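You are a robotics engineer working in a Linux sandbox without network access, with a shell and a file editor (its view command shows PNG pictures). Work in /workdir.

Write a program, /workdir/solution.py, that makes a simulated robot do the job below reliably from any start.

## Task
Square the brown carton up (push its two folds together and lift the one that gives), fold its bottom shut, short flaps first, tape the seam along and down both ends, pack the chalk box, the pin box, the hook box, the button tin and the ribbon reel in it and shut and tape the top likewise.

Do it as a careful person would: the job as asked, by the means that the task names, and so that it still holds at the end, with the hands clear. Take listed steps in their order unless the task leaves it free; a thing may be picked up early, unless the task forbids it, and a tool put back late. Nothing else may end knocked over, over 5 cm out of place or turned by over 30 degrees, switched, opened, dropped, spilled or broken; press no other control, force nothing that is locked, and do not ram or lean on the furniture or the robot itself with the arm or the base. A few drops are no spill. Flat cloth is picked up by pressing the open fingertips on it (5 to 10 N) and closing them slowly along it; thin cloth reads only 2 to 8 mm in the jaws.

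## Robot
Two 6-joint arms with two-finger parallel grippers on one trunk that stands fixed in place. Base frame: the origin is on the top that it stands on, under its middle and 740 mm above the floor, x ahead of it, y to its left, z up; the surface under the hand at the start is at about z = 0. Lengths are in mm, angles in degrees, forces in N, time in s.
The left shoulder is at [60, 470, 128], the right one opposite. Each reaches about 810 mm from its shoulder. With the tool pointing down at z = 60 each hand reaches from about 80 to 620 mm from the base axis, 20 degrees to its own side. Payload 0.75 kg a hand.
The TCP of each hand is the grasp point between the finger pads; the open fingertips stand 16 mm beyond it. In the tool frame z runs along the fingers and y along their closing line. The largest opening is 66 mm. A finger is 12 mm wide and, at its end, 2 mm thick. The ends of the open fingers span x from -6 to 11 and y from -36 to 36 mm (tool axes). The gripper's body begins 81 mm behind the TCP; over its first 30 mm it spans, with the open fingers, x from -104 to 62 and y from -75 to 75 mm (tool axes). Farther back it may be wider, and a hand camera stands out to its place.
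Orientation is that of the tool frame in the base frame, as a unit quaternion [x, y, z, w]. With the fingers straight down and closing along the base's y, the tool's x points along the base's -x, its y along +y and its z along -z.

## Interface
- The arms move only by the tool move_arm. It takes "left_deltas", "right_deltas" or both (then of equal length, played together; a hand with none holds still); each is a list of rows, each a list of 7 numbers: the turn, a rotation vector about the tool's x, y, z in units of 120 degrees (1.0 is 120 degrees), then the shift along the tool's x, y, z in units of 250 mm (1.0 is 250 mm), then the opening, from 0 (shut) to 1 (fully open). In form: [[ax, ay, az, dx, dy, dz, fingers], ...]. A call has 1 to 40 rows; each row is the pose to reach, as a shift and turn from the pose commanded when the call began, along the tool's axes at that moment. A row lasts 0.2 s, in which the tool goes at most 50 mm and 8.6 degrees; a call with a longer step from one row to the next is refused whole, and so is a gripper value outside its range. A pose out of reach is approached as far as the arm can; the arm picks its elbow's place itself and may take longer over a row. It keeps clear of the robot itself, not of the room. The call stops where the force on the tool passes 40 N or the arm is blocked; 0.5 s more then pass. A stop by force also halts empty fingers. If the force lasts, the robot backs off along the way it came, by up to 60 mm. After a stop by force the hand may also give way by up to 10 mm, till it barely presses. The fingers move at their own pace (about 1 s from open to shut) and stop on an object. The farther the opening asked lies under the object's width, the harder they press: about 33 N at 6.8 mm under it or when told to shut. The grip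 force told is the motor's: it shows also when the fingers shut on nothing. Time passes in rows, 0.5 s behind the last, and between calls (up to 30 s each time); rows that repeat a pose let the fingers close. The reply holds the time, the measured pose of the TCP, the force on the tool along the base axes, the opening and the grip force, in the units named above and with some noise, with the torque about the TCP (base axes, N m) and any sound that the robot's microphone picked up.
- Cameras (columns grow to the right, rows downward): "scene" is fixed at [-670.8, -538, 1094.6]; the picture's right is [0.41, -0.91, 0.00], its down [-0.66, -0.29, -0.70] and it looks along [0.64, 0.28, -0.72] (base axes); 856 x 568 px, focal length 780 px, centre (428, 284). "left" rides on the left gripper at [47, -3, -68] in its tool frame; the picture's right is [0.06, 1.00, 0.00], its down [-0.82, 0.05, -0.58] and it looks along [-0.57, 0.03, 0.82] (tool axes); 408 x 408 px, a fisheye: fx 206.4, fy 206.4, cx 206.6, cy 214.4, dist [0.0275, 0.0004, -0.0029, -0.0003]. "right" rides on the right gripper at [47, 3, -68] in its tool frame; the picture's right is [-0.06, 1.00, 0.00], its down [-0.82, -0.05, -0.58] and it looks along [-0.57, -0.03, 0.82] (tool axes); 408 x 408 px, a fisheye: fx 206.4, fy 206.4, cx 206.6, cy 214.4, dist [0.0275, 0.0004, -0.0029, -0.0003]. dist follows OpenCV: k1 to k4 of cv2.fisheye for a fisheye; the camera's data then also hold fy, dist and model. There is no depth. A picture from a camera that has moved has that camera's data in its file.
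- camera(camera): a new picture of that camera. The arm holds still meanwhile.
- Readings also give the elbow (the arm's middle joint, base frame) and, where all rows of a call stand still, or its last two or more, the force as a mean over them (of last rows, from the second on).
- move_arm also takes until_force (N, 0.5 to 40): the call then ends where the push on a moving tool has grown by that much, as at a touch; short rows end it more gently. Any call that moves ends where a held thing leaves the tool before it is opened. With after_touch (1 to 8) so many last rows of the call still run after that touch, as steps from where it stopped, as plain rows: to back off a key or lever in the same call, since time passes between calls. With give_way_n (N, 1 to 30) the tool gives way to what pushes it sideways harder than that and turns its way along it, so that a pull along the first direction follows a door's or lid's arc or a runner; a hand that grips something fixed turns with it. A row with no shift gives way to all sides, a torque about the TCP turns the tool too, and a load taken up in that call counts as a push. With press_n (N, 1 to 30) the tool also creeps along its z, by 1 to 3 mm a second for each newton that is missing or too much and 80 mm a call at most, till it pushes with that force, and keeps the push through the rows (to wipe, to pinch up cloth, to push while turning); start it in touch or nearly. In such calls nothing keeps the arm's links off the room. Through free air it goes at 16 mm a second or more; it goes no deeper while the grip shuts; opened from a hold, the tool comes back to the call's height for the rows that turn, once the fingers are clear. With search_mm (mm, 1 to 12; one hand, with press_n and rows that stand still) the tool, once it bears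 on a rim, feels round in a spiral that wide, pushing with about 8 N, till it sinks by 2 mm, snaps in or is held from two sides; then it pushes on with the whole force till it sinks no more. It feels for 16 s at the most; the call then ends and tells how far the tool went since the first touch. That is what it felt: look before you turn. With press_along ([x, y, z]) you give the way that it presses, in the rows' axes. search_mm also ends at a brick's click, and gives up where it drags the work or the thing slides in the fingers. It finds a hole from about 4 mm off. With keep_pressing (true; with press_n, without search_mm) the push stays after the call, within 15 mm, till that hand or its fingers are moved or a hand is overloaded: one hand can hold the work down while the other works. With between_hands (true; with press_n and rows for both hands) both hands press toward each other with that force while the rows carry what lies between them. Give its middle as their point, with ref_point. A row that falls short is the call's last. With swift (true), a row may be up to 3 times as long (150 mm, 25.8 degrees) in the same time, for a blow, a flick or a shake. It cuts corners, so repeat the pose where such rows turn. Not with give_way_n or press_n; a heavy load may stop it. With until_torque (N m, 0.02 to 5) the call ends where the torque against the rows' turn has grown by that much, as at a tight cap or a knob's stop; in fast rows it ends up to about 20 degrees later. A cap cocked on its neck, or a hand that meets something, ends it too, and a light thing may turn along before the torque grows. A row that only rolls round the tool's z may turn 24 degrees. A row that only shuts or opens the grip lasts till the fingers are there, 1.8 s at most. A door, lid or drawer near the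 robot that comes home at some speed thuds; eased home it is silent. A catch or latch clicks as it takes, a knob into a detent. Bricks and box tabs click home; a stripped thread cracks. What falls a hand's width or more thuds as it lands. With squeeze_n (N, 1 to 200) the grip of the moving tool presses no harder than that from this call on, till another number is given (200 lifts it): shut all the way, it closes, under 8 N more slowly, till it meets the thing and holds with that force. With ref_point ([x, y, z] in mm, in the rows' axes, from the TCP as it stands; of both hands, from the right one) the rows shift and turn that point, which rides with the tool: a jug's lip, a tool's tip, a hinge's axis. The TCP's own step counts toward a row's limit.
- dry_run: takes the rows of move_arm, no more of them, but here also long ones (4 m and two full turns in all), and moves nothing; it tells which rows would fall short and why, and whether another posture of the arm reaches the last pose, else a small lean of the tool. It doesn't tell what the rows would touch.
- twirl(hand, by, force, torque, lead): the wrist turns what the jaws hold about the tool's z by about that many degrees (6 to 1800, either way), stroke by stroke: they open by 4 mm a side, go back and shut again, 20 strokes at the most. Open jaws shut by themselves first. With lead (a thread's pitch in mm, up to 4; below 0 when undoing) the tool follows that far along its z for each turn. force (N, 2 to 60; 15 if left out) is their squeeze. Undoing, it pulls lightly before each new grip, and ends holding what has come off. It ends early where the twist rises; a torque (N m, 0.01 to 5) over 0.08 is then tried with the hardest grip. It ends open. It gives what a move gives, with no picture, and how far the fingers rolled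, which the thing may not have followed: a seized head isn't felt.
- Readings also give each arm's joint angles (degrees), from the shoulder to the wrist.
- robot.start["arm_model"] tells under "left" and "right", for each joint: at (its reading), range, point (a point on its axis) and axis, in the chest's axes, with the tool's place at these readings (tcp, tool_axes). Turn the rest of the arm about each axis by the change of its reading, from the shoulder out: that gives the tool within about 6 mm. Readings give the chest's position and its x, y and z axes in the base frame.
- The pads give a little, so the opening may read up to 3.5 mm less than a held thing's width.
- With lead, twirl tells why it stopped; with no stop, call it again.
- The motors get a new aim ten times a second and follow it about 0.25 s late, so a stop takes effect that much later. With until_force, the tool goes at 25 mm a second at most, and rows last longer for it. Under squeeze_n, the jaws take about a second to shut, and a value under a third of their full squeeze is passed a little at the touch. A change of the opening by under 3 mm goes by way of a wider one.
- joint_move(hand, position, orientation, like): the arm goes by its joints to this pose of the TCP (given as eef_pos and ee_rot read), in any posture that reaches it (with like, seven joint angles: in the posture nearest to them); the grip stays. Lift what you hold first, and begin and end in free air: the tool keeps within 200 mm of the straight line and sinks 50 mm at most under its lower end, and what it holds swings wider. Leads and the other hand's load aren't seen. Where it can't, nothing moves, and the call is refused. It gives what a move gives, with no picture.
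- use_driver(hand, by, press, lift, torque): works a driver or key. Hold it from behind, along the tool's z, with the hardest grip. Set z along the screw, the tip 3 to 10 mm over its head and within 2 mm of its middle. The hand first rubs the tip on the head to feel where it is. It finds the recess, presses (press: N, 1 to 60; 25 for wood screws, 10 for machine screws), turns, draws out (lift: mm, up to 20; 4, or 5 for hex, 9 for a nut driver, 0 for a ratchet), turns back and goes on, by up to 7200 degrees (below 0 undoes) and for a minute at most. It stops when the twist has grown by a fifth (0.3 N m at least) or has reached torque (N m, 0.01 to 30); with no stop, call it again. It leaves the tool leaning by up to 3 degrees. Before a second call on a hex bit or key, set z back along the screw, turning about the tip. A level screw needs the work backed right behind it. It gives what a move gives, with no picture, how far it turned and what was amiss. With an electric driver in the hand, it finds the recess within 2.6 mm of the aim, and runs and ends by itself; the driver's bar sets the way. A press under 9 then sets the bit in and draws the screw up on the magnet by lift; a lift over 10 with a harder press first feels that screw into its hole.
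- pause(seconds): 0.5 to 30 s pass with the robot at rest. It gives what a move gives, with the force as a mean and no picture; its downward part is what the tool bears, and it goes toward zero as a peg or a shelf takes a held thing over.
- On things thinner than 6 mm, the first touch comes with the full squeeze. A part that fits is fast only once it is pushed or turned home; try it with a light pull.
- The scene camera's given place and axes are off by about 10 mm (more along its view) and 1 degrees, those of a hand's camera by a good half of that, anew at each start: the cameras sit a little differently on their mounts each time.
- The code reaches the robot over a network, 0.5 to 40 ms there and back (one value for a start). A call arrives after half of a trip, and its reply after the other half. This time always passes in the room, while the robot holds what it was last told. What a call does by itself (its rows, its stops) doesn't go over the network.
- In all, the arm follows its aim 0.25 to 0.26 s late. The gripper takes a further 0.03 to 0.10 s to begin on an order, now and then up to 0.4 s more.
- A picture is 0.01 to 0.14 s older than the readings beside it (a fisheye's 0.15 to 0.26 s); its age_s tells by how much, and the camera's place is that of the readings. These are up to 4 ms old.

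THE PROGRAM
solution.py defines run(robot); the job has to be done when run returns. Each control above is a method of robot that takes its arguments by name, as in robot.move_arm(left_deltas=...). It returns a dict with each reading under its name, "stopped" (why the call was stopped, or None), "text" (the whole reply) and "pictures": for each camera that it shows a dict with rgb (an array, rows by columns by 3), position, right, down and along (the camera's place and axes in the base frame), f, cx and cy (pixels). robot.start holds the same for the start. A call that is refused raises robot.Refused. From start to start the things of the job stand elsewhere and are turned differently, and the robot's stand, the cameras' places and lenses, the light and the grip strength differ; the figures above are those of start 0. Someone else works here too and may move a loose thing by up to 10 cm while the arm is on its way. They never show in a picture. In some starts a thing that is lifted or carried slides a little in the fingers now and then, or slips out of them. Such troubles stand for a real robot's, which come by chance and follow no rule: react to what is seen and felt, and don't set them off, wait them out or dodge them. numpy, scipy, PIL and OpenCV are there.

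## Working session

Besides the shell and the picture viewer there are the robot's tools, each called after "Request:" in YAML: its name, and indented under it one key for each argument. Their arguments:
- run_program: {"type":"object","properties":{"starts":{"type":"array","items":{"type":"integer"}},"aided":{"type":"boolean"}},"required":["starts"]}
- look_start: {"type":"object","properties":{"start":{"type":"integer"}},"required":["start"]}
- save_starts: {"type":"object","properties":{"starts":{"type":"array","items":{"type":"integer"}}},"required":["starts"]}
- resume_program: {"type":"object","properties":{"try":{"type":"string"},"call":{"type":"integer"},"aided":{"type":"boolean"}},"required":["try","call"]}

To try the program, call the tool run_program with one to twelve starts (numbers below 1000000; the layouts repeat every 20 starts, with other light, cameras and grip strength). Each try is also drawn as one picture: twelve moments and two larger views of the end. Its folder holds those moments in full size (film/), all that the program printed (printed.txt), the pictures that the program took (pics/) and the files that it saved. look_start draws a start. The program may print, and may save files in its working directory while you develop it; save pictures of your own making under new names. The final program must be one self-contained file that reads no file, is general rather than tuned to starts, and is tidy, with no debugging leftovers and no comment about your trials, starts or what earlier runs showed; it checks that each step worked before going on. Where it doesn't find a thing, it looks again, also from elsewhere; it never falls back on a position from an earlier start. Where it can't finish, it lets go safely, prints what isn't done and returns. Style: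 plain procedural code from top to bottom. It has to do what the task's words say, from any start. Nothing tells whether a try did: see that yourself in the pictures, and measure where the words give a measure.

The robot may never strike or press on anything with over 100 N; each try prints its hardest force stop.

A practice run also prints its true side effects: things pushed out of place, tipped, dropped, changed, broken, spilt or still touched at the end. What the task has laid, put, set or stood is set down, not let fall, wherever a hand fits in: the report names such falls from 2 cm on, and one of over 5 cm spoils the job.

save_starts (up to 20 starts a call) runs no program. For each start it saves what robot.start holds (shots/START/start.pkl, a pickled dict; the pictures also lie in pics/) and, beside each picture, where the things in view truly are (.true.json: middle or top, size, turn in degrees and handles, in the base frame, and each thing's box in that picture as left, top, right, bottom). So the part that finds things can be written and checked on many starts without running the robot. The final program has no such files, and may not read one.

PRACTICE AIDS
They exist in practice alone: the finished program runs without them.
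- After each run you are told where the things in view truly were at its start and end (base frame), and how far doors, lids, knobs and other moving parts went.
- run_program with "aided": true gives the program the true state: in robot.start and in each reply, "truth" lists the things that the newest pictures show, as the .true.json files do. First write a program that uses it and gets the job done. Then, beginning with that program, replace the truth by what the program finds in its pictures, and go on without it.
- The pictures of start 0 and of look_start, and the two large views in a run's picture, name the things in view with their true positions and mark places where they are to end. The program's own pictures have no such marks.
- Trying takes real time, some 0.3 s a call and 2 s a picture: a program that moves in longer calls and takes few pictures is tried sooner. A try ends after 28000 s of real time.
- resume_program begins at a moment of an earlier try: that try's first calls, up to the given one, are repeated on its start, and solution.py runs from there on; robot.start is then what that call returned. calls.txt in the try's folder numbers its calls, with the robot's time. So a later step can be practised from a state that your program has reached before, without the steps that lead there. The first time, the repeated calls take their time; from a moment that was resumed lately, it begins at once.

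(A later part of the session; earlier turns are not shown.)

```bash
cd /workdir && cat src/p2.py
```

```text
# ---------------------------------------------------------------- finding a shape in pictures

View = namedtuple('View', 'p R hand focal centre dist hsv shades hidden')
Paint = namedtuple('Paint', 'hue spread saturation pale', defaults=[False])
Fit = namedtuple('Fit', 'pose values match')


def view_of(shot, hand):
    """A hand camera's picture, white-balanced on its grey parts. The black robot hides what is behind it."""
    rgb = cv2.GaussianBlur(shot['rgb'].astype(np.float32), (0, 0), 0.7)
    top = rgb.max(axis=2)
    grey = rgb[(rgb.min(axis=2) > 0.78 * top) & (top > 70) & (top < 252)]
    white = np.median(grey, axis=0) if len(grey) > 500 else np.full(3, 150, np.float32)
    rgb *= 1 + (white.mean() / white - 1) * np.clip((258 - top[..., None]) / 20, 0, 1)
    light = rgb.mean(axis=2, keepdims=True)
    hsv = cv2.cvtColor(rgb, cv2.COLOR_RGB2HSV)
    black = (top < 75) & (np.ptp(rgb, axis=2) < 9 + 0.2 * top)
    return View(*camera_pose(shot), hand, np.array([shot['f'], shot['fy']]), np.array([shot['cx'], shot['cy']]), shot['dist'], hsv,
                np.dstack([(rgb - light) / (light + 25), 0.6 * np.log(light + 25)]),
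                cv2.morphologyEx(black.astype(np.float32), cv2.MORPH_OPEN, np.ones((5, 5))))


def corrected(view, error):
    """The camera where it truly stands, given the errors of its arm."""
    mount = rig.mount[view.hand]
    R = view.R @ mount.R.T
    tool = bent(view.hand, Pose(view.p - R @ mount.p, R), error[:6])
    return view._replace(p=local(tool, *(mount.p + error[9:])), R=tool.R @ turn_by(error[6:9]) @ mount.R)


def fisheye(view, angle):
    return angle * np.polyval([*view.dist[::-1], 1], angle ** 2)


def project(view, points):
    ray = (points - view.p) @ view.R
    aside = np.hypot(ray[..., 0], ray[..., 1]) + 1e-9
    return view.centre + view.focal * ray[..., :2] * (fisheye(view, np.arctan2(aside, ray[..., 2])) / aside)[..., None]


def improved(misfit, change, doubt, weight, blur):
    """One robust least-squares step for unknowns that are each doubted by so much. Also returns the misfit that remains."""
    gaps = misfit(change)
    slopes = np.array([(misfit(change + nudged) - gaps) * 100 for nudged in np.diag(doubt / 100)]).T
    step = np.zeros(len(doubt))
    for _ in range(6):
        trust = weight / (1 + ((gaps + slopes @ step) / blur) ** 2) ** 2 / max(1, blur / 2) ** 2
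        step = -np.linalg.solve(slopes.T * trust @ slopes + np.eye(len(doubt)), slopes.T * trust @ gaps + change / doubt)
    return change + step * doubt, gaps + slopes @ step


def sample(image, pixels, outside=0.):
    flat = pixels.reshape(-1, pixels.shape[-2], 2).astype(np.float32)
    parts = [cv2.remap(image, flat[first:first + 30000], None, cv2.INTER_LINEAR, borderValue=outside)
             for first in range(0, len(flat), 30000)]
    return np.concatenate(parts).reshape(pixels.shape[:-1] + image.shape[2:])


def painted(view, paint):
    """1 where a picture has that colour, 0 where it has another and 0.5 where it is hidden."""
    hue, saturation = view.hsv[..., 0], view.hsv[..., 1]
    share = (np.clip((paint.spread - np.abs(wrapped(hue - paint.hue))) / 4 + 0.5, 0, 1)
             * np.clip(3 * saturation / paint.saturation - 2, 0, 1))
    if paint.pale:
        share = np.maximum(share, np.clip(3 - saturation / 0.06, 0, 1))
    return np.where(view.hidden > 0, 0.5, share).astype(np.float32)


def rim_points(faces):
    """Points along the sides of convex faces, and the step from each to the next."""
    points, steps = [], []
    for face in faces:
        count = 40 // len(face)
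        sides = np.roll(face, -1, axis=0) - face
        points.append((face + sides * (np.arange(count)[:, None, None] + 0.5) / count).reshape(-1, 3))
        steps.append(np.tile(sides / count, (count, 1)))
    return np.vstack(points), np.vstack(steps)


def first_hit(faces, eye, points):
    """How far towards each point a line of sight meets the nearest face: 1 at the point, infinite for none."""
    nearest = np.full(len(points), np.inf)
    for face in faces:
        normal = np.cross(face[1] - face[0], face[2] - face[1])
        share = (face[0] - eye) @ normal / ((points - eye) @ normal + 1e-9)
        inward = np.cross(normal, np.roll(face, -1, axis=0) - face)
        inside = ((eye + share[:, None] * (points - eye)) @ inward.T >= (face * inward).sum(axis=1)).all(axis=1)
        nearest = np.where(inside & (share > 0), np.minimum(nearest, share), nearest)
    return nearest


def rims_from(eye, faces):
    """The rim points; across each a unit vector, outwards on the silhouette; which are visible, and which on the silhouette."""
    points, steps = rim_points(faces)
    across = np.cross(steps, points - eye)
    across /= np.linalg.norm(across, axis=1, keepdims=True) + 1e-9
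    distance = np.linalg.norm(points - eye, axis=1)
    visible = first_hit(faces, eye, points) > 1 - 4 / distance
    ahead, behind = (np.isfinite(first_hit(faces, eye, points + across * side * distance[:, None] / 150)) for side in (1, -1))
    return points, np.where(ahead[:, None], -across, across), visible, visible & (ahead != behind)


def posed(pose, faces):
    return [pose.p + np.asarray(face, float) @ pose.R.T for face in faces]


def search(views, faces, paint, near, reach, swivel, step=10):
    """Tries level shifts and turns of a pose for that colour inside the shape's silhouette and another outside."""
    offsets = np.arange(-reach, reach + 1, step)
    shifts = np.array([[x, y, 0.] for x in offsets for y in offsets])
    probes = []
    for view in views:
        points, outwards, _, silhouette = rims_from(view.p, posed(near, faces))
        points, outwards = points[silhouette], outwards[silhouette]
        inner = np.vstack([points - outwards * step * 0.8, (points + points.mean(axis=0)) / 2])
        probes.append((view, cv2.GaussianBlur(painted(view, paint), (0, 0), 2), inner - near.p, points + outwards * step - near.p))
    best = (-np.inf, near)
    for angle in np.arange(-swivel, swivel + 1, 6):
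        R = turn(Z, angle)
        score = np.mean([sign * sample(mask, project(view, near.p + shifts[:, None] + part @ R.T), 0.5).mean(axis=1)
                         for view, mask, inner, outer in probes for sign, part in ((2, inner), (-2, outer))], axis=0)
        if score.max() > best[0]:
            best = (score.max(), Pose(near.p + shifts[score.argmax()], R @ near.R))
    return best[1]


def edges_near(view, mask, faces, blur):
    """For each rim point: the pixel of the likeliest edge across it, that direction, the edge's strength, and its weight."""
    points, across, visible, silhouette = rims_from(view.p, faces)
    pixels = project(view, points)
    along = project(view, points + rim_points(faces)[1] * 0.1) - pixels
    spacing = np.linalg.norm(along, axis=1, keepdims=True) + 1e-9
    normal = along[:, ::-1] * [1, -1] / spacing
    normal *= np.sign(((project(view, points + across) - pixels) * normal).sum(axis=1, keepdims=True))
    offsets = np.arange(-2.5 * blur - 3, 2.5 * blur + 3.1, 0.5)
    lines = pixels[:, None] + normal[:, None] * offsets[:, None]
    shades, colour = sample(view.shades, lines), sample(mask, lines)
    strength = np.linalg.norm(shades[:, 8:-4] - shades[:, 4:-8], axis=2)
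    strength = strength / (strength + 0.1)
    strength[silhouette] *= np.clip(0.4 + 0.8 * (colour[:, :-12] - colour[:, 12:]), 0.1, 1.2)[silhouette]
    hidden = cv2.dilate(sample(view.hidden, lines, 1.), np.ones((1, 13)))[:, 6:-6]
    score = strength * (hidden < 0.3) * np.exp(-0.5 * (offsets[6:-6] / blur) ** 2)
    peak = (strength >= cv2.dilate(strength, np.ones((1, 5)))) * score
    best = peak.argmax(axis=1)
    weight = (silhouette if blur > 5 else visible) * (hidden[:, hidden.shape[1] // 2] < 0.3) * np.minimum(1, 2 * spacing[:, 0])
    rows = np.arange(len(points))
    return lines[rows, best + 6], normal, peak[rows, best], weight


def refine(views, shape, paint, near, values=(), doubt=(), blurs=(9, 6, 4, 3, 2, 1.5, 1.5)):
    """Lays a shape's rims on the pictures' edges by its level pose and its own values. The match is the share that fits."""
    def state(change):
        return Pose(near.p + level(change), turn(Z, change[2]) @ near.R), np.add(values, change[3:])

    def faces(change):
        pose, own = state(change)
        return posed(pose, shape(*own))

    def misfit(change):
        points = rim_points(faces(change))[0]
        return ((np.concatenate([project(view, points) for view in views]) - targets) * normals).sum(axis=1)

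    masks = [painted(view, paint) for view in views]
    change = np.zeros(3 + len(values))
    for blur in blurs:
        found = [edges_near(view, mask, faces(change), blur) for view, mask in zip(views, masks)]
        targets, normals, strength, weight = map(np.concatenate, zip(*found))
        change, gaps = improved(misfit, change, np.array([40., 40., 20., *doubt]), weight * strength, blur)
    return Fit(*state(change), weight @ ((strength > 0.2) & (np.abs(gaps) < 1.5)) / (weight.sum() + 5))


def colour_patch(views, paint, near, reach):
    """The middle of the best lone patch of a colour, about as big as a fist, on the level of a point."""
    offsets = np.arange(-reach - 80, reach + 81, 4.)
    grid = near + X * offsets[:, None, None] + Y * offsets[None, :, None]
    shares = np.array([sample(painted(view, paint), project(view, grid), 0.5) for view in views])
    share = (shares * (shares != 0.5)).sum(axis=0) / ((shares != 0.5).sum(axis=0) + 0.2)
    score = (cv2.GaussianBlur(share, (0, 0), 4) - 1.5 * cv2.GaussianBlur(share, (0, 0), 10))[20:-20, 20:-20]
    return grid[20:-20, 20:-20][np.unravel_index(score.argmax(), score.shape)]


# ---------------------------------------------------------------- measuring the arms' errors

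# joint angles from which the hand cameras see the bench and the room, with the wrists turned every way
SURVEY = [(5, 5, 60, 35, 110, 20), (20, -10, 75, 25, 100, 45), (30, -15, 90, 40, 70, 60), (40, 10, 60, 0, 118, 140),
          (45, 15, 50, 20, 118, 70), (50, -10, 80, 0, 90, 0), (55, -10, 90, -40, 65, -30), (55, -5, 70, -30, 100, -70),
          (60, 10, 60, 10, 112, -40), (35, 5, 55, -20, 115, -40)]
ARM_DOUBT = np.array([0.7, 0.5, 0.5, 2.3, 1.8, 2., 0.5, 0.5, 0.5, 4., 4., 7.])


def look(hand):
    return corrected(view_of(rig.robot.camera(camera=hand)['pictures'][hand], hand), rig.error[hand])


def landmarks(view):
    """The picture's distinctive spots: their directions in the camera's axes and their descriptions."""
    grey = np.clip((view.shades[..., 3] - 1.95) * 175, 0, 255).astype(np.uint8)
    clear = (cv2.dilate(view.hidden, np.ones((7, 7))) == 0).astype(np.uint8)
    spots, marks = cv2.SIFT_create(700, contrastThreshold=0.02, enable_precise_upscale=True).detectAndCompute(grey, clear)
    flat = (np.array([spot.pt for spot in spots]) - view.centre) / view.focal
    radius, angles = np.linalg.norm(flat, axis=1) + 1e-9, np.linspace(0, 1.6, 400)
    angle = np.interp(radius, fisheye(view, angles), angles)
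    return np.column_stack([flat * (np.sin(angle) / radius)[:, None], np.cos(angle)]), np.sqrt(marks / marks.sum(axis=1, keepdims=True))


def shared_landmarks(views):
    """For each spot that shows in two pictures: the numbers of the pictures, and its direction in each."""
    found = [landmarks(view) for view in views]
    pairs, directions = [], []
    for i, j in combinations(range(len(views)), 2):
        (rays, marks), (other_rays, other_marks) = found[i], found[j]
        one, other, baseline = rays @ views[i].R.T, other_rays @ views[j].R.T, unit(views[j].p - views[i].p)
        plane = np.cross(baseline, one)
        may_meet = ((np.abs(plane @ other.T) < 0.2 * np.linalg.norm(plane, axis=1, keepdims=True))
                    & ((one @ baseline)[:, None] > other @ baseline - 0.2) & (one @ other.T > 0))
        unlike = np.sqrt(np.abs(2 - 2 * may_meet * (marks @ other_marks.T)))
        best, (least, second) = unlike.argmin(axis=1), np.partition(unlike, 1, axis=1)[:, :2].T
        sure = (least < np.minimum(0.75 * second, 0.45)) & (unlike.argmin(axis=0)[best] == np.arange(len(best)))
        pairs += [(i, j)] * sure.sum()
        directions += zip(rays[sure], other_rays[best[sure]])
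    return np.array(pairs), np.array(directions)


def arm_errors(views):
    """The errors under which the lines of sight to shared spots meet, and how many of them then do."""
    pairs, directions = shared_landmarks(views)

    def misfit(change):
        cameras = [corrected(view, change[:12] if view.hand == LEFT else change[12:]) for view in views]
        places, axes = np.array([camera.p for camera in cameras])[pairs], np.array([camera.R for camera in cameras])[pairs]
        rays = np.einsum('nvij,nvj->nvi', axes, directions)
        planes = np.cross((places[:, 1] - places[:, 0])[:, None], rays)
        return views[0].focal[0] * (planes[:, 0] * rays[:, 1]).sum(axis=1) / np.linalg.norm(planes, axis=(1, 2))

    change = np.zeros(24)
    for blur in (20, 12, 8, 5, 3, 2, 1.5, 1, 0.7, 0.7):
        change, gaps = improved(misfit, change, np.tile(ARM_DOUBT, 2), 0.6, blur)
    return {LEFT: change[:12], RIGHT: change[12:]}, np.abs(gaps) < 1


def calibrate():
    """Finds the errors of the joints and camera mounts from a look round."""
    nudge(RIGHT, Z * (345 - rig.aim[RIGHT].p[2]))
    views = []
    for change in (0, [-4, 0, 0, 5, -8, -15]):
        for q in SURVEY:
            swing(**{hand: pose_for(hand, np.add(q, change)) for hand in SHOULDER}, hold=2)
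            views += [look(hand) for hand in SHOULDER]
        errors, met = arm_errors(views)
        if met.sum() > 1000 and met.mean() > 0.5:
            rig.error = errors
            rig.aim = {hand: bent(hand, pose, errors[hand][:6]) for hand, pose in rig.aim.items()}
            return
    raise Trouble('the pictures do not tell where the hands truly are')


# ---------------------------------------------------------------- the things

HALF_LENGTH, HALF_WIDTH, FLAP = 114., 79., 75.  # the carton from outside
BOTTOM_UP, UPRIGHT = 121., 48.  # height of the walls' middle
SHORT_CREASE, LONG_CREASE, LID = 41.5, 45.5, 49.  # above the walls' middle
BOARD = np.array([135., 100., 12.])  # half length, half width, height
GUN_HEIGHT = 29.
GUN_GRIP = 50.  # ahead of the handle's middle; a drooping gun then comes to rest with its handle under the hand's bracket
HUB, ROLLER = np.array([131., 26.5, 0.]), np.array([236., -34., GUN_HEIGHT])  # from the middle of the gun's handle
BROWN, RED, GUN_COLOURS = Paint(33, 14, 0.2), Paint(0, 15, 0.25), Paint(18, 30, 0.6)
Item = namedtuple('Item', 'length width height round paint')
ITEMS = {'chalk box': Item(62., 55., 28., False, Paint(52, 10, 0.2)), 'button tin': Item(56., 56., 28., True, RED),
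         'hook box': Item(60., 45., 25., False, Paint(145, 30, 0.15)), 'ribbon reel': Item(56., 56., 28., True, Paint(322, 17, 0.2, pale=True)),
         'pin box': Item(66., 42., 22., False, Paint(215, 25, 0.2))}


def oblong(first, last, half_width, *heights):
    return [np.array([[first, -half_width, z], [last, -half_width, z], [last, half_width, z], [first, half_width, z]]) for z in heights]


def disc(centre, radius, *heights):
    return [np.array([[centre[0] + radius * cos(angle), centre[1] + radius * sin(angle), z] for angle in range(0, 360, 18)])
            for z in heights]


def board_shape():
    return oblong(-BOARD[0], BOARD[0], BOARD[1], 0, BOARD[2])


def item_shape(size):
    if size.round:
        return disc(Z, size.width / 2, 0, size.height)
    return oblong(-size.length / 2, size.length / 2, size.width / 2, 0, size.height)


def gun_shape(neck=70):
    """The red hub and handle, then the roll of tape."""
    return disc(HUB, 37.3, 54.3) + oblong(-60, neck, 11, 20, 38) + disc(HUB, 53.5, 4, 54)


def sleeve_shape(angle):
    """The carton lying on a long wall, its short walls at an angle to it."""
    lean = 150 * np.array([cos(angle), 0, sin(angle)]) + Z * 4
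    ends = np.array([[-112., 0, 2], [112., 0, 2]])
    ring = [ends[0], ends[1], ends[1] + lean, ends[0] + lean, ends[0]]
    return [np.array([one - Y * 119, other - Y * 119, other + Y * 119, one + Y * 119]) for one, other in zip(ring, ring[1:])]


def carton_shape(middle, shear, left, right, far, near):
    """The standing carton with its upper flaps at these angles: 0 is upright and 90 shut."""
    across = np.array([sin(shear), cos(shear), 0])
    faces = []
    for out, along, crease, angle in ((across * 78, X * 113, LONG_CREASE, left), (-across * 78, X * 113, LONG_CREASE, right),
                                      (X * 113, across * 78, SHORT_CREASE, far), (-X * 113, across * 78, SHORT_CREASE, near)):
        top, inwards = out + Z * (middle + crease + 1), -unit(out - unit(along) * (out @ unit(along)))
        faces.append(np.array([out - along, out + along, top + along, top - along]))
        tip, along = top + (FLAP + 1) * (Z * cos(angle) + inwards * sin(angle)), along - unit(along) * 4
        faces.append(np.array([top - along, top + along, tip + along, tip - along]))
    return faces


def fit_board(views, near, reach, swivel):
    return refine(views, board_shape, BROWN, search(views, board_shape(), BROWN, near, reach, swivel))


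def fit_item(views, name, near, reach):
    """Finds it by its colour, which its sides may lack in the shade."""
    size = ITEMS[name]
    shape, colour = item_shape(size), size.paint._replace(pale=False)
    starts = [Pose(colour_patch(views, colour, near.p + Z * size.height, reach) - Z * size.height, near.R)]
    if not size.round:
        found = [search(views, faces, colour, starts[0], 16, 90, 4) for faces in (shape, shape[1:])]
        starts = [Pose(pose.p, turn(Z, angle) @ pose.R) for pose in found for angle in (0, 90)]
    return max((refine(views, lambda: shape, size.paint, pose, blurs=(5, 4, 3, 2, 1.5, 1.5)) for pose in starts), key=lambda fit: fit.match)


def fit_sleeve(views, near, reach, swivel, angles):
    return max((refine(views, sleeve_shape, BROWN, search(views, sleeve_shape(angle), BROWN, near, reach, swivel), [angle], [angle / 8])
                for angle in angles), key=lambda fit: fit.match)


def fit_carton(views, near, reach, swivel, middle, flaps):
    def shape(*values):
        return carton_shape(middle, *values)

    values = [0, *flaps]
    return refine(views, shape, BROWN, search(views, shape(*values), BROWN, near, reach, swivel), values, [4, 10, 10, 10, 10])


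def fit_gun(views, near, reach, swivel):
    pose = search(views, gun_shape()[:3], RED, near, reach, swivel)
    return refine(views, gun_shape, RED, search(views, gun_shape()[:3], RED, pose, 12, 6, 4), blurs=(4, 3, 3, 2, 2, 1.5, 1.5))


def gun_grasp(gun):
    ahead = gun.R[:, 0]
    return Pose(local(gun, GUN_GRIP, 0, GUN_HEIGHT), slanted(ahead, 39, ahead))


def fit_grip(view, tool):
    """The held gun's pose in the tool's frame. It may have drooped round the fingertips, or slid between them."""
    lying = placed(0, 0, 0)
    grasp = gun_grasp(lying)

    def drooped(angle, rise):
        return Pose(grasp.p + Z * rise - turn(Y, angle) @ grasp.p, turn(Y, angle))

    view = view._replace(**chained(grasp, inverse(tool), view)._asdict())
    best = max((refine([view], lambda *own: posed(drooped(*own), gun_shape(100)), GUN_COLOURS, lying, [angle, 0], [8, 4],
                       (20, 14, 9, 6, 4, 3, 2, 2)) for angle in (0, 7, 14)), key=lambda fit: fit.match)
    return best._replace(pose=chained(inverse(grasp), best.pose, drooped(*best.values)))


# ---------------------------------------------------------------- looking

def viewpoint(hand, target, distance, slant, aside=0, camera_side=None):
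    """A tool pose that looks at a point, slanted away from the shoulder as near to the wish as the arm allows, and from aside."""
    back = unit(level(SHOULDER[hand] - target))
    ahead = np.cross(Z, back) * MIRROR[hand]
    poses = []
    for change in sorted(range(-40, 41, 5), key=abs):
        R = pointing(-Z - back * tan(slant + change) - ahead * tan(aside), back if camera_side is None else camera_side)
        poses.append(Pose(target - R[:, 2] * distance, R))
    return max(poses, key=lambda pose: min(joint_room(hand, pose), 9))


def look_from(**poses):
    for hand in poses:
        rig.opening[hand] = FULL_OPENING
    swing(**poses, hold=2)
    return [look(hand) for hand in poses]


def see(name, take, fit, near, sure=True):
    """Fits a thing to pictures taken of its likely place. Where it isn't there, it searches widely and looks from elsewhere."""
    for aside in (0, 10, -8, 16, 4):
        views = take(near, aside)
        found = fit(views, near, 40, 18) if sure else None
        if not sure or found.match < 0.65:
            wide = fit(views, near, 150, 60 if sure else 90)
            found = wide if not sure or wide.match > found.match + 0.1 else found
        if found.match > 0.5 and apart(found.pose, near)[0] < 70:
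            return found, views
        if found.match > 0.4:
            near, sure = found.pose, True
    raise Trouble(f'the {name} is not to be seen')


def look_down_on(place, aside, distance=300):
    """Two pictures by the left hand, as a shiny top may glare in one."""
    return (look_from(left=viewpoint(LEFT, place.p, distance, -10, aside))
            + look_from(left=viewpoint(LEFT, place.p, distance, 10, aside + 15, X + Y)))


def on_board(board, point):
    return (np.abs((point - board.p) @ board.R)[:2] < BOARD[:2]).all()


def item_fitter(name, board):
    def fit(views, place, reach, swivel=0):
        item = fit_item(views, name, Pose(level(place.p) + Z * BOARD[2], place.R), reach)
        return item if on_board(board, item.pose.p) else fit_item(views, name, shifted(item.pose, -Z * BOARD[2]), 20)
    return fit


def see_item(name, near, board):
    return see(name, lambda place, aside: look_down_on(place, aside, 220), item_fitter(name, board), near)[0].pose


def see_goods(near, names, sure=True):
    """The board, and the named items on or beside it."""
    found, views = see('board', look_down_on, fit_board, near, sure)
    board, items = alike(found.pose, near), {}
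    for name in names:
        found = item_fitter(name, board)(views, board, 240)
        items[name] = found.pose if found.match > 0.5 else see_item(name, found.pose if found.match > 0.3 else board, board)
    return board, items


def see_sleeve(near, angles, sure=True):
    """The lying carton, and the angle to which it is open."""
    def take(place, aside):
        spot = local(place, 60, 0, 70 * sin(angles[0]))
        return look_from(right=viewpoint(RIGHT, spot, 310, 0, aside, -X))

    found, _ = see('carton', take, lambda *where: fit_sleeve(*where, angles), near, sure)
    return found.pose, found.values[0]


def see_carton(near, middle, flaps, hands=(LEFT, RIGHT)):
    """The standing carton, and the angles of its left, right, far and near flap."""
    def take(place, aside):
        return look_from(**{hand: viewpoint(hand, local(place, z=middle + 40), 280, 30, aside + 10) for hand in hands})

    found, _ = see('carton', take, lambda *where: fit_carton(*where, middle, flaps), near)
    return found.pose, found.values[1:]


def see_gun(near, sure=True):
    def take(place, aside):
        return look_from(right=viewpoint(RIGHT, local(place, 100), 270, 0, aside))

    return see('tape gun', take, fit_gun, near, sure)[0].pose


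def see_grip():
    """The held gun's pose in the tool's frame."""
    for _ in range(2):
        found = fit_grip(look(RIGHT), pose_of(RIGHT))
        if found.match > 0.45:
            return found.pose
        nudge(RIGHT, Z * 15, hold=2)
    raise Trouble('the tape gun is not in the hand')
```

```bash
cd /workdir && cat dev/w.py dev/mk.sh dev/l.sh dev/gun.py dev/v.py; cat dev/e24.py; ls dev runs | head -150
```

```text
# ================================================================ DEV WRAPPER
import pickle, traceback
DEV = SimpleNamespace(label=[], calls=[], pics=[], truth={}, seen={}, n=0, log=open('log.txt', 'w'), scene=0, fits=[], fix=2)
_STD=('time_s','left_eef','left_ee_','left_con','left_ft','left_wid','left_grip','left_joint','left_elb','right_eef','right_ee_','right_con','right_ft','right_wid','right_grip','right_joint','right_elb','chest','left_mean','right_mean','stops so far','stopped in','left joints','right joints')
MP={'brown carton':('centre',(0,0,-77)),'brown carton back wall':('centre',(0,0,77)),'brown carton left wall':('centre',(-112,0,0)),'brown carton right wall':('centre',(112,0,0))}
for _e,_s in (('top',1),('bottom',-1)):
    for _n,_p in (('front',(0,45.5,-77)),('back',(0,45.5,77)),('left',(-112,41.5,0)),('right',(112,41.5,0))): MP[f'brown carton {_n} {_e} flap']=('pivot',(_p[0],_p[1]*_s,_p[2]))
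def _I(v): return ','.join(str(int(round(x))) for x in v)
def cpose(T):
    A=[];B=[]
    for n,(k,p) in MP.items():
        if n in T and k in T[n]: A.append(p); B.append(T[n][k])
    A=np.array(A,float);B=np.array(B,float); R=Rotation.align_vectors(B-B.mean(0),A-A.mean(0))[0].as_matrix()
    return B.mean(0)-R@A.mean(0),R
def cstate(T):
    s=' '.join(f"{n[13]}{n.split()[-2][0].upper() if 'flap' in n else 'W'}={t['now']:.0f}" for n,t in sorted(T.items()) if 'now' in t and n[13:] not in('back wall','right wall') and abs(t['now'])>3 or n=='brown carton left wall')
    w=T.get('brown carton left wall',{}).get('now',0)
    try:
        if abs(w-90)<12:
            c,R=cpose(T); s=f"c {_I(c)} yaw {wrapped(heading(R[:,0]),180):.0f} v {_I(R[:,1]*100)} "+s
        elif 'brown carton inside' in T:
            t=T['brown carton inside']; s=f"in {_I(t['top'])} yaw {t['yaw']} "+s
    except Exception: pass
    return s
def say(*a):
    s=' '.join(str(x) for x in a); print(s); DEV.log.write('>> '+s+'\n')
class Spy:
    def __init__(s, robot): s.r=robot; s.start=robot.start; s.Refused=robot.Refused
    def __getattr__(s, name):
        fn=getattr(s.r,name)
        def w(**k):
            r=fn(**k); DEV.n+=1; T={t['name']:t for t in r.get('truth',[])}; lab='/'.join(DEV.label)
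            if name=='dry_run': DEV.log.write(f"{DEV.n} {lab} dry {r['text'][:200]}\n"); return r
            DEV.truth=T
            if name=='camera':
                DEV.seen.update(T); DEV.pics.append(dict(n=DEV.n,label=lab,cam=k['camera'],pic=r['pictures'][k['camera']],truth=T,read={a:b for a,b in rig.reading.items() if a not in('pictures','truth','text')}))
                DEV.log.write(f"{DEV.n} {lab} cam {k['camera']} {cstate(T)}\n")
                return r
            e=' // '.join(l for l in r['text'].split('\n') if not l.startswith(_STD))
            hs=''
            for h in (LEFT,RIGHT):
                if h+'_deltas' in k or name=='pause':
                    p=bent(h,Pose(np.array(r[h+'_eef_pos']),Rotation.from_quat(r[h+'_ee_rot']).as_matrix()),rig.error[h][:6]).p; hs+=f" {h[0]} {_I(p)} e {_I(p-rig.aim[h].p)} F {_I(r[h+'_contact_force'])} w{r[h+'_width']:.0f} |"
            if 'slide_board' in lab and 'trimmings board' in T: hs+=f" B {_I(T['trimmings board']['centre'][:2])} {T['trimmings board']['yaw']:.0f}"
            DEV.log.write(f"{DEV.n} {DEV.label[-1] if DEV.label else ''} t{r['time_s']:.0f}{hs} {cstate(T)} {'STOP '+r['stopped'][:60] if r['stopped'] else ''} {e[:160]}\n"); DEV.log.flush()
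            if (r['stopped'] and 'until_force' not in k) or 'reach' in e or 'leant' in e or 'thud' in e: print(f'  !{DEV.n}',lab,r['stopped'],e[:150])
            DEV.calls.append(dict(n=DEV.n,label=lab,aim={h:tuple(v) for h,v in rig.aim.items()},opening=dict(rig.opening),read={a:b for a,b in r.items() if a!='pictures'}))
            return r
        return w
def scene(tag=''):
    """a scene picture, which also makes the truth list full"""
    if DEV.scene: DEV.label.append('scene'+tag); rig.robot.camera(camera='scene'); DEV.label.pop()
def tsleeve(T):
    N=lambda n:T.get('brown carton '+n)
    w=N('left wall')['now'] if N('left wall') else 180-N('back wall')['now'] if N('back wall') else N('right wall')['now']
    if N('inside'): t=N('inside'); P=placed(*t['top'][:2],t['yaw']); return shifted(P,P.R[:,1]*40),w
    t=N('back wall'); P=placed(*t['centre'][:2],heading(t['axis'])+90)
    if P.R[1,0]>0: P=placed(*P.p[:2],yaw_of(P)+180)
    return shifted(P,-P.R[:,0]*150*cos(w)),w
def tcarton(T):
    c,R=cpose(T); P=alike(placed(c[0],c[1],heading(R[:,0])),WORK); end='bottom' if c[2]>90 else 'top'
    ang={}
    for n in('front','back','left','right'):
        t=T.get(f'brown carton {n} {end} flap'); loc=P.R.T@R@np.array(MP[f'brown carton {n} top flap'][1])*[1,1,0]
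        key=('left' if loc[1]>0 else 'right') if n in('front','back') else ('far' if loc[0]>0 else 'near')
        ang[key]=t['now'] if t else np.nan
    return P,np.array([ang[k] for k in('left','right','far','near')])
def tthing(T,name):
    if name=='board': t=T['trimmings board']; return placed(*t['centre'][:2],t['yaw'])
    if name=='tape gun': t=T['red tape gun']; return placed(*t['handles'][0][:2],t['yaw'])
    t=T[name]; return shifted(placed(*t['centre'][:2],t['yaw']),Z*round(t['foot_top_z'][0]/12)*12)
def gun_now(T,b):
    t=T['red tape gun']; H=np.array(t['handles'][0]); e=unit(np.array(t['centre'])-H); y=unit(np.cross(-b,e)); k=np.arctan2(17,94)
    Xg=e*np.cos(k)-y*np.sin(k); Yg=e*np.sin(k)+y*np.cos(k); return H+236*Xg-34*Yg,Xg
#ENDHELP
def seen_now(n):
    T=dict(DEV.truth)
    for e in DEV.pics[-n:]: T.update(e['truth'])
    return T
def note(*a): DEV.log.write('>> '+' '.join(str(x) for x in a)+'\n')
def _err(P,Q,rnd=False): return np.r_[(P.p-Q.p)[:2],0 if rnd else wrapped(yaw_of(P)-yaw_of(Q),180)]
_see=see
def see(name,take,fit,near,sure=True):
    n0=len(DEV.pics); DEV.fits.append(dict(name=name,n0=n0,near=tuple(near),sure=sure,label='/'.join(DEV.label)))
    try: f,views=_see(name,take,fit,near,sure)
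    except Trouble:
        if not DEV.fix or not rig.robot.start.get('truth'): raise
        say('  NOT SEEN',name); f,views=Fit(Pose(near.p+X*999,near.R),np.zeros(5),0),take(near,0)
    DEV.fits[-1].update(n1=len(DEV.pics),nv=len(views),fit=(tuple(f.pose),f.values,f.match))
    try:
        T=seen_now(len(views)); tv=[]
        if name!='carton': P=tthing(T,name)
        elif 'see_sleeve' in DEV.label: P,w=tsleeve(T); tv=[w]
        else: P,ang=tcarton(T); tv=np.r_[T.get('brown carton left wall',{'now':90})['now']-90,ang]
        e=_err(f.pose,P,name in ITEMS and ITEMS[name].round); bad=np.linalg.norm(e[:2])>(18 if name=='tape gun' else 11) or abs(e[2])>5
        (say if bad else note)(f"  {DEV.n} see {name} err {_I(e)} m{f.match:.2f} pics {len(DEV.pics)-n0} val {_I(f.values)} true {' '.join(f'{x:.0f}' for x in tv)}"+' BAD'*int(bad))
        if bad and DEV.fix: f=Fit(P if name=='tape gun' or 'see_sleeve' in DEV.label else alike(P,near),np.nan_to_num(tv),1)
    except Exception as x: note('  no truth',name,f'm{f.match:.2f}',repr(x))
    return f,views
_fit_item=fit_item
def fit_item(views,name,near,reach):
    f=_fit_item(views,name,near,reach)
    try:
        P=tthing(seen_now(len(views)),name); e=_err(f.pose,P,ITEMS[name].round); bad=(np.linalg.norm(e[:2])>9 or abs(e[2])>6)
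        (say if bad and f.match>0.5 else note)(f"  {DEV.n} item {name} err {_I(e)} m{f.match:.2f}"+' BAD'*int(bad))
    except Exception: pass
    return f
_fit_grip=fit_grip
def fit_grip(view,tool):
    f=_fit_grip(view,tool)
    try:
        G=chained(tool,f.pose); t=seen_now(1)['red tape gun']
        say(f'  {DEV.n} grip m{f.match:.2f} val',_I(f.values),'roller',_I(local(f.pose,*ROLLER)),'err',_I(local(G,94,17,29)-t['centre']))
    except Exception as x: note('no grip truth',repr(x))
    return f
_calibrate=calibrate
def calibrate():
    _calibrate(); note('cal',*[np.round(e,1).tolist() for e in rig.error.values()]); save_rig()
def save_rig(): pickle.dump(({h:tuple(m) for h,m in rig.mount.items()},rig.error),open('rig.pkl','wb'))
def resume(run,n):
    """state of the program after call n of an earlier run"""
    m,rig.error=pickle.load(open(f'/workdir/runs/{run}/rig.pkl','rb')); rig.mount={h:Pose(*v) for h,v in m.items()}; save_rig()
    c=[c for c in pickle.load(open(f'/workdir/runs/{run}/calls.pkl','rb')) if c['n']<=n][-1]
    rig.aim={h:Pose(*v) for h,v in c['aim'].items()}; rig.opening=c['opening']; DEV.n=n
def _wrap(name,loud):
    fn=globals()[name]
    def w(*a,**k):
        DEV.label.append(name+(':'+a[0].split()[0] if a and isinstance(a[0],str) and a[0] in ITEMS else '')); n0=DEV.n
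        try: r=fn(*a,**k)
        finally: lab=DEV.label.pop()
        if loud>1: scene(lab)
        if loud: say(f"{n0+1}-{DEV.n} {lab} t{rig.reading['time_s']:.0f}",cstate(DEV.truth))
        return r
    globals()[name]=w
for _n in 'calibrate drag slide see_goods see_sleeve see_carton see_gun see_grip see_item squeeze_folds lift_fold bring_sleeve slide_board take_gun put_gun pick'.split():
    if _n in globals(): _wrap(_n,0)
for _n in 'open_sleeve overbend push_past_pole stand_on_top fold_short_flaps spread_long_flaps bring_to_work fold_long_flaps hold_long_flaps tape_seam turn_over clear_carton place'.split():
    if _n in globals(): _wrap(_n,2)
_run=run
def run(robot):
    try:
        if 'trial' in globals():
            spy=Spy(robot); spy.start=dict(robot.start); spy.start['pictures']={**{h:dict(right=X,down=Y,along=Z,position=Z) for h in SHOULDER},**robot.start.get('pictures',{})}
            connect(spy); DEV.truth={t['name']:t for t in robot.start.get('truth',[])}; trial()
        else: _run(Spy(robot))
    except BaseException: say(traceback.format_exc()[-900:])
    finally:
        pickle.dump(DEV.pics,open('pics.pkl','wb')); pickle.dump(DEV.fits,open('fits.pkl','wb')); pickle.dump(DEV.calls,open('calls.pkl','wb')); DEV.log.close()
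#!/bin/bash
# usage: dev/mk.sh [trial file]
cd /workdir; cat src/p1.py src/p2.py src/p3.py dev/w.py $1 > solution.py; python3 -m py_compile solution.py && echo built
#!/bin/bash
# l.sh run first last [width]
awk -v a=$2 -v b=$3 '($1>=a && $1<=b) || ($1==">>" && p){print} {if($1!=">>")p=($1>=a&&$1<=b)}' runs/$1/log.txt | sed 's/STOP stopped in row.*hand): the force on the tool/STOP/; s/ yaw / y/; s/\.0 / /g' | grep -v ' cam ' | cut -c1-${4:-170}
import sys; sys.path.insert(0,'/workdir/dev')
from v import *
run=sys.argv[1]; load(run); C=pickle.load(open(f'/workdir/runs/{run}/calls.pkl','rb'))
for c in C:
    if not int(sys.argv[2])<=c['n']<=int(sys.argv[3]): continue
    T={t['name']:t for t in c['read'].get('truth',[])}
    if 'red tape gun' not in T: continue
    P,_=tcarton(T); m=cpose(T)[0][2]; a,b=P.R[:,0],P.R[:,1]; p,Xg=gun_now(T,b); rig.reading=c['read']
    q=P.R.T@(p-P.p)-Z*(m+LID); ty=pose_of(RIGHT).R[:,1]
    print(c['n'],'roller',I(q),'lean',I([np.degrees(np.arcsin(Xg@a)),np.degrees(np.arcsin(Xg@b))]),'hand lean',I([np.degrees(np.arcsin(-ty[2]))]),'w',c['read']['right_width'],'F',I(P.R.T@force_on(RIGHT)),[l for l in c['read']['text'].split('\n') if 'heard' in l])
"""offline helpers for perception"""
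import sys,pickle,glob,cv2,numpy as np,time,os
sys.path.insert(0,'/workdir/dev')
import chk
g=chk.load('src/p1.py','src/p2.py','src/p3.py'); globals().update(g)
w=open('/workdir/dev/w.py').read(); exec(w[w.index("MP={"):w.index("def cstate")]); exec(w[w.index("def tsleeve"):w.index("#ENDHELP")])
def load(run):
    """pictures of a run; sets rig.mount and rig.error"""
    E=pickle.load(open(f'/workdir/runs/{run}/pics.pkl','rb')); f=f'/workdir/runs/{run}/rig.pkl'
    if os.path.exists(f):
        m,rig.error=pickle.load(open(f,'rb')); rig.mount={h:Pose(*v) for h,v in m.items()}
    else:
        rig.error={h:np.zeros(12) for h in SHOULDER}; rig.mount={}
        for e in E[:2]:
            h=e['cam']; rig.reading=e['read']; t=pose_of(h); c=camera_pose(e['pic']); rig.mount[h]=Pose(t.R.T@(c.p-t.p),t.R.T@c.R)
    return E
def V(e): return corrected(view_of(e['pic'],e['cam']),rig.error[e['cam']])
def draw(e,view,faces,im=None,col=(0,255,0),k=2):
    if im is None: im=cv2.resize(e['pic']['rgb'][:,:,::-1],None,fx=k,fy=k,interpolation=cv2.INTER_CUBIC)
    if len(faces):
        p,a,vis,sil=rims_from(view.p,faces)
        for u,s in zip(project(view,p[vis]),sil[vis]): cv2.circle(im,tuple(((u+0.5)*k).astype(int)),1,col if s else (255,0,255),-1)
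    return im
def sheet(ims,cols,out='/tmp/s.png',crop=None):
    if crop: ims=[i[crop[0]:crop[1],crop[2]:crop[3]] for i in ims]
    ims=ims+[ims[0]*0]*(-len(ims)%cols); cv2.imwrite(out,np.vstack([np.hstack(ims[i:i+cols]) for i in range(0,len(ims),cols)]))
def I(v): return ' '.join(f'{x:5.1f}' for x in v)
def runs(pat): return sorted(f.split('/')[-2] for f in glob.glob(f'/workdir/runs/{pat}/pics.pkl'))
def run(robot):
    init(robot); takegun(); c,a,b=sframe(); h=170
    G,mv,off=tape(h,c,a,b)
    def rd():
        p,R=meas('right'); P=p+R@S.prel+R@S.Rrel@[236,-34,0]-c; return np.array([P@a,P@b,P[2]])
    def m(x,z,l):
        go('right',*G(x,h+z,l),mm=8,deg=2.5,hold=1); print((x,z,l),rd().round(),roller(c,a,b).round(),np.round(S.last['right_contact_force']),np.round(sframe()[0][:2]),ang('right bottom flap')); return 'snap' in S.last['text']
    go('right',S.cmd['right'][0]+Z*120)
    p,R=G(100,150,10); p=p+[-30,-230,0]
    jgo('right',p,R); go('right',*G(160,h+25,10)); go('right',*G(155,h-50,5),hold=1); settle('right'); look()
    regun(c,a,b)
    for x,z,l in ((140,-50,5),(100,-50,5),(85,-50,5),(88,-25,5),(90,0,5),(90,14,5),(75,14,8),(60,0,10),(40,-12,10),(0,-12,10)): m(x,z,l)
    R=tilted(-b,48,b); q=tipat(c+a*-10+b*54+Z*(h+3),R); S.grip['left']=1
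    p0,R0=S.cmd['left']
    play({'left':way('left',[(p0+Z*50,R0),(p0+Z*50+b*90,R0),up(q,40),up(q,15)])}); settle('left'); go('left',*up(q,-22),mm=8,hold=1)
    save('scene','s0',1)
    off-=b*6
    for x,z,l in ((-40,-15,20),(-80,-15,36),(-100,-10,50),(-108,-2,55),(-114,0,55),(-120,0,55),(-124,-2,55),(-122,-10,55),(-112,-18,55)): m(x,z,l)
    save('scene','s1',1)
    for x,z,l in ((-100,-26,55),(-92,-36,55),(-90,-50,55)): m(x,z,l)
    save('scene','s2',1)
    for l in (50,46,42,38,34,30):
        if m(-90,-50,l): break
    else:
        for z in (-58,-66,-74,-82):
            if m(-95,z,l): break
    save('scene','s3',1)
    go('right',S.cmd['right'][0]-a*55,mm=10); save('scene','s4',1)
    go('right',S.cmd['right'][0]+Z*90-b*50,mm=15); save('scene','s5',1)
    done()
dev:
a.png
c1.py
c2.py
c3.py
cal.py
cal2.py
cal3.py
cam.py
chk.py
col.py
e1.py
e10.py
e11.py
e12.py
e13.py
e14.py
e15.py
e16.py
e17.py
e18.py
e19.py
e2.py
e20.py
e21.py
e22.py
e23.py
e24.py
e25.py
e26.py
e27.py
e3.py
e4.py
e5.py
e6.py
e7.py
e8.py
e9.py
f1.py
f2.py
f3.py
f4.py
fake.py
gun.py
guns.txt
hh.py
l.sh
lay.py
layouts.png
lib0.py
lib1.py
m0.png
m1.png
m2.png
m3.png
mk.sh
mont.py
p2_look.py
p2_old.py
q.py
rel.py
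sheet.py
src_v1
t.py
t1.py
v.py
w.py

runs:
002_start1
003_start0
004_start0
005_start1
005_start10
005_start11
005_start12
005_start13
005_start14
005_start16
005_start18
005_start4
005_start7
005_start8
005_start9
006_start8
007_start8
008_start8
009_start11
010_start11
011_start11
012_start11
013_start11
014_start9
015_start9
016_start9
017_start9
018_start9
019_start9
020_start9
021_start11
022_start11
023_start11
024_start11
025_start11
026_start11
027_start11
028_start11
029_start11
030_start11
031_start11
032_start11
033_start11
034_start11
035_start11
036_start11
037_start11
038_start11
039_start11
040_start11
041_start11
042_start11
043_start11
044_start11
045_start0
045_start11
045_start7
046_start0
046_start7
047_start0
047_start7
048_start0
048_start7
049_start0
049_start7
050_start7
051_start7
052_start7
053_start7
054_start7
055_start0
055_start7
056_start0
056_start23
056_start32
056_start38
056_start45
056_start7
057_start0
057_start11
057_start5
```

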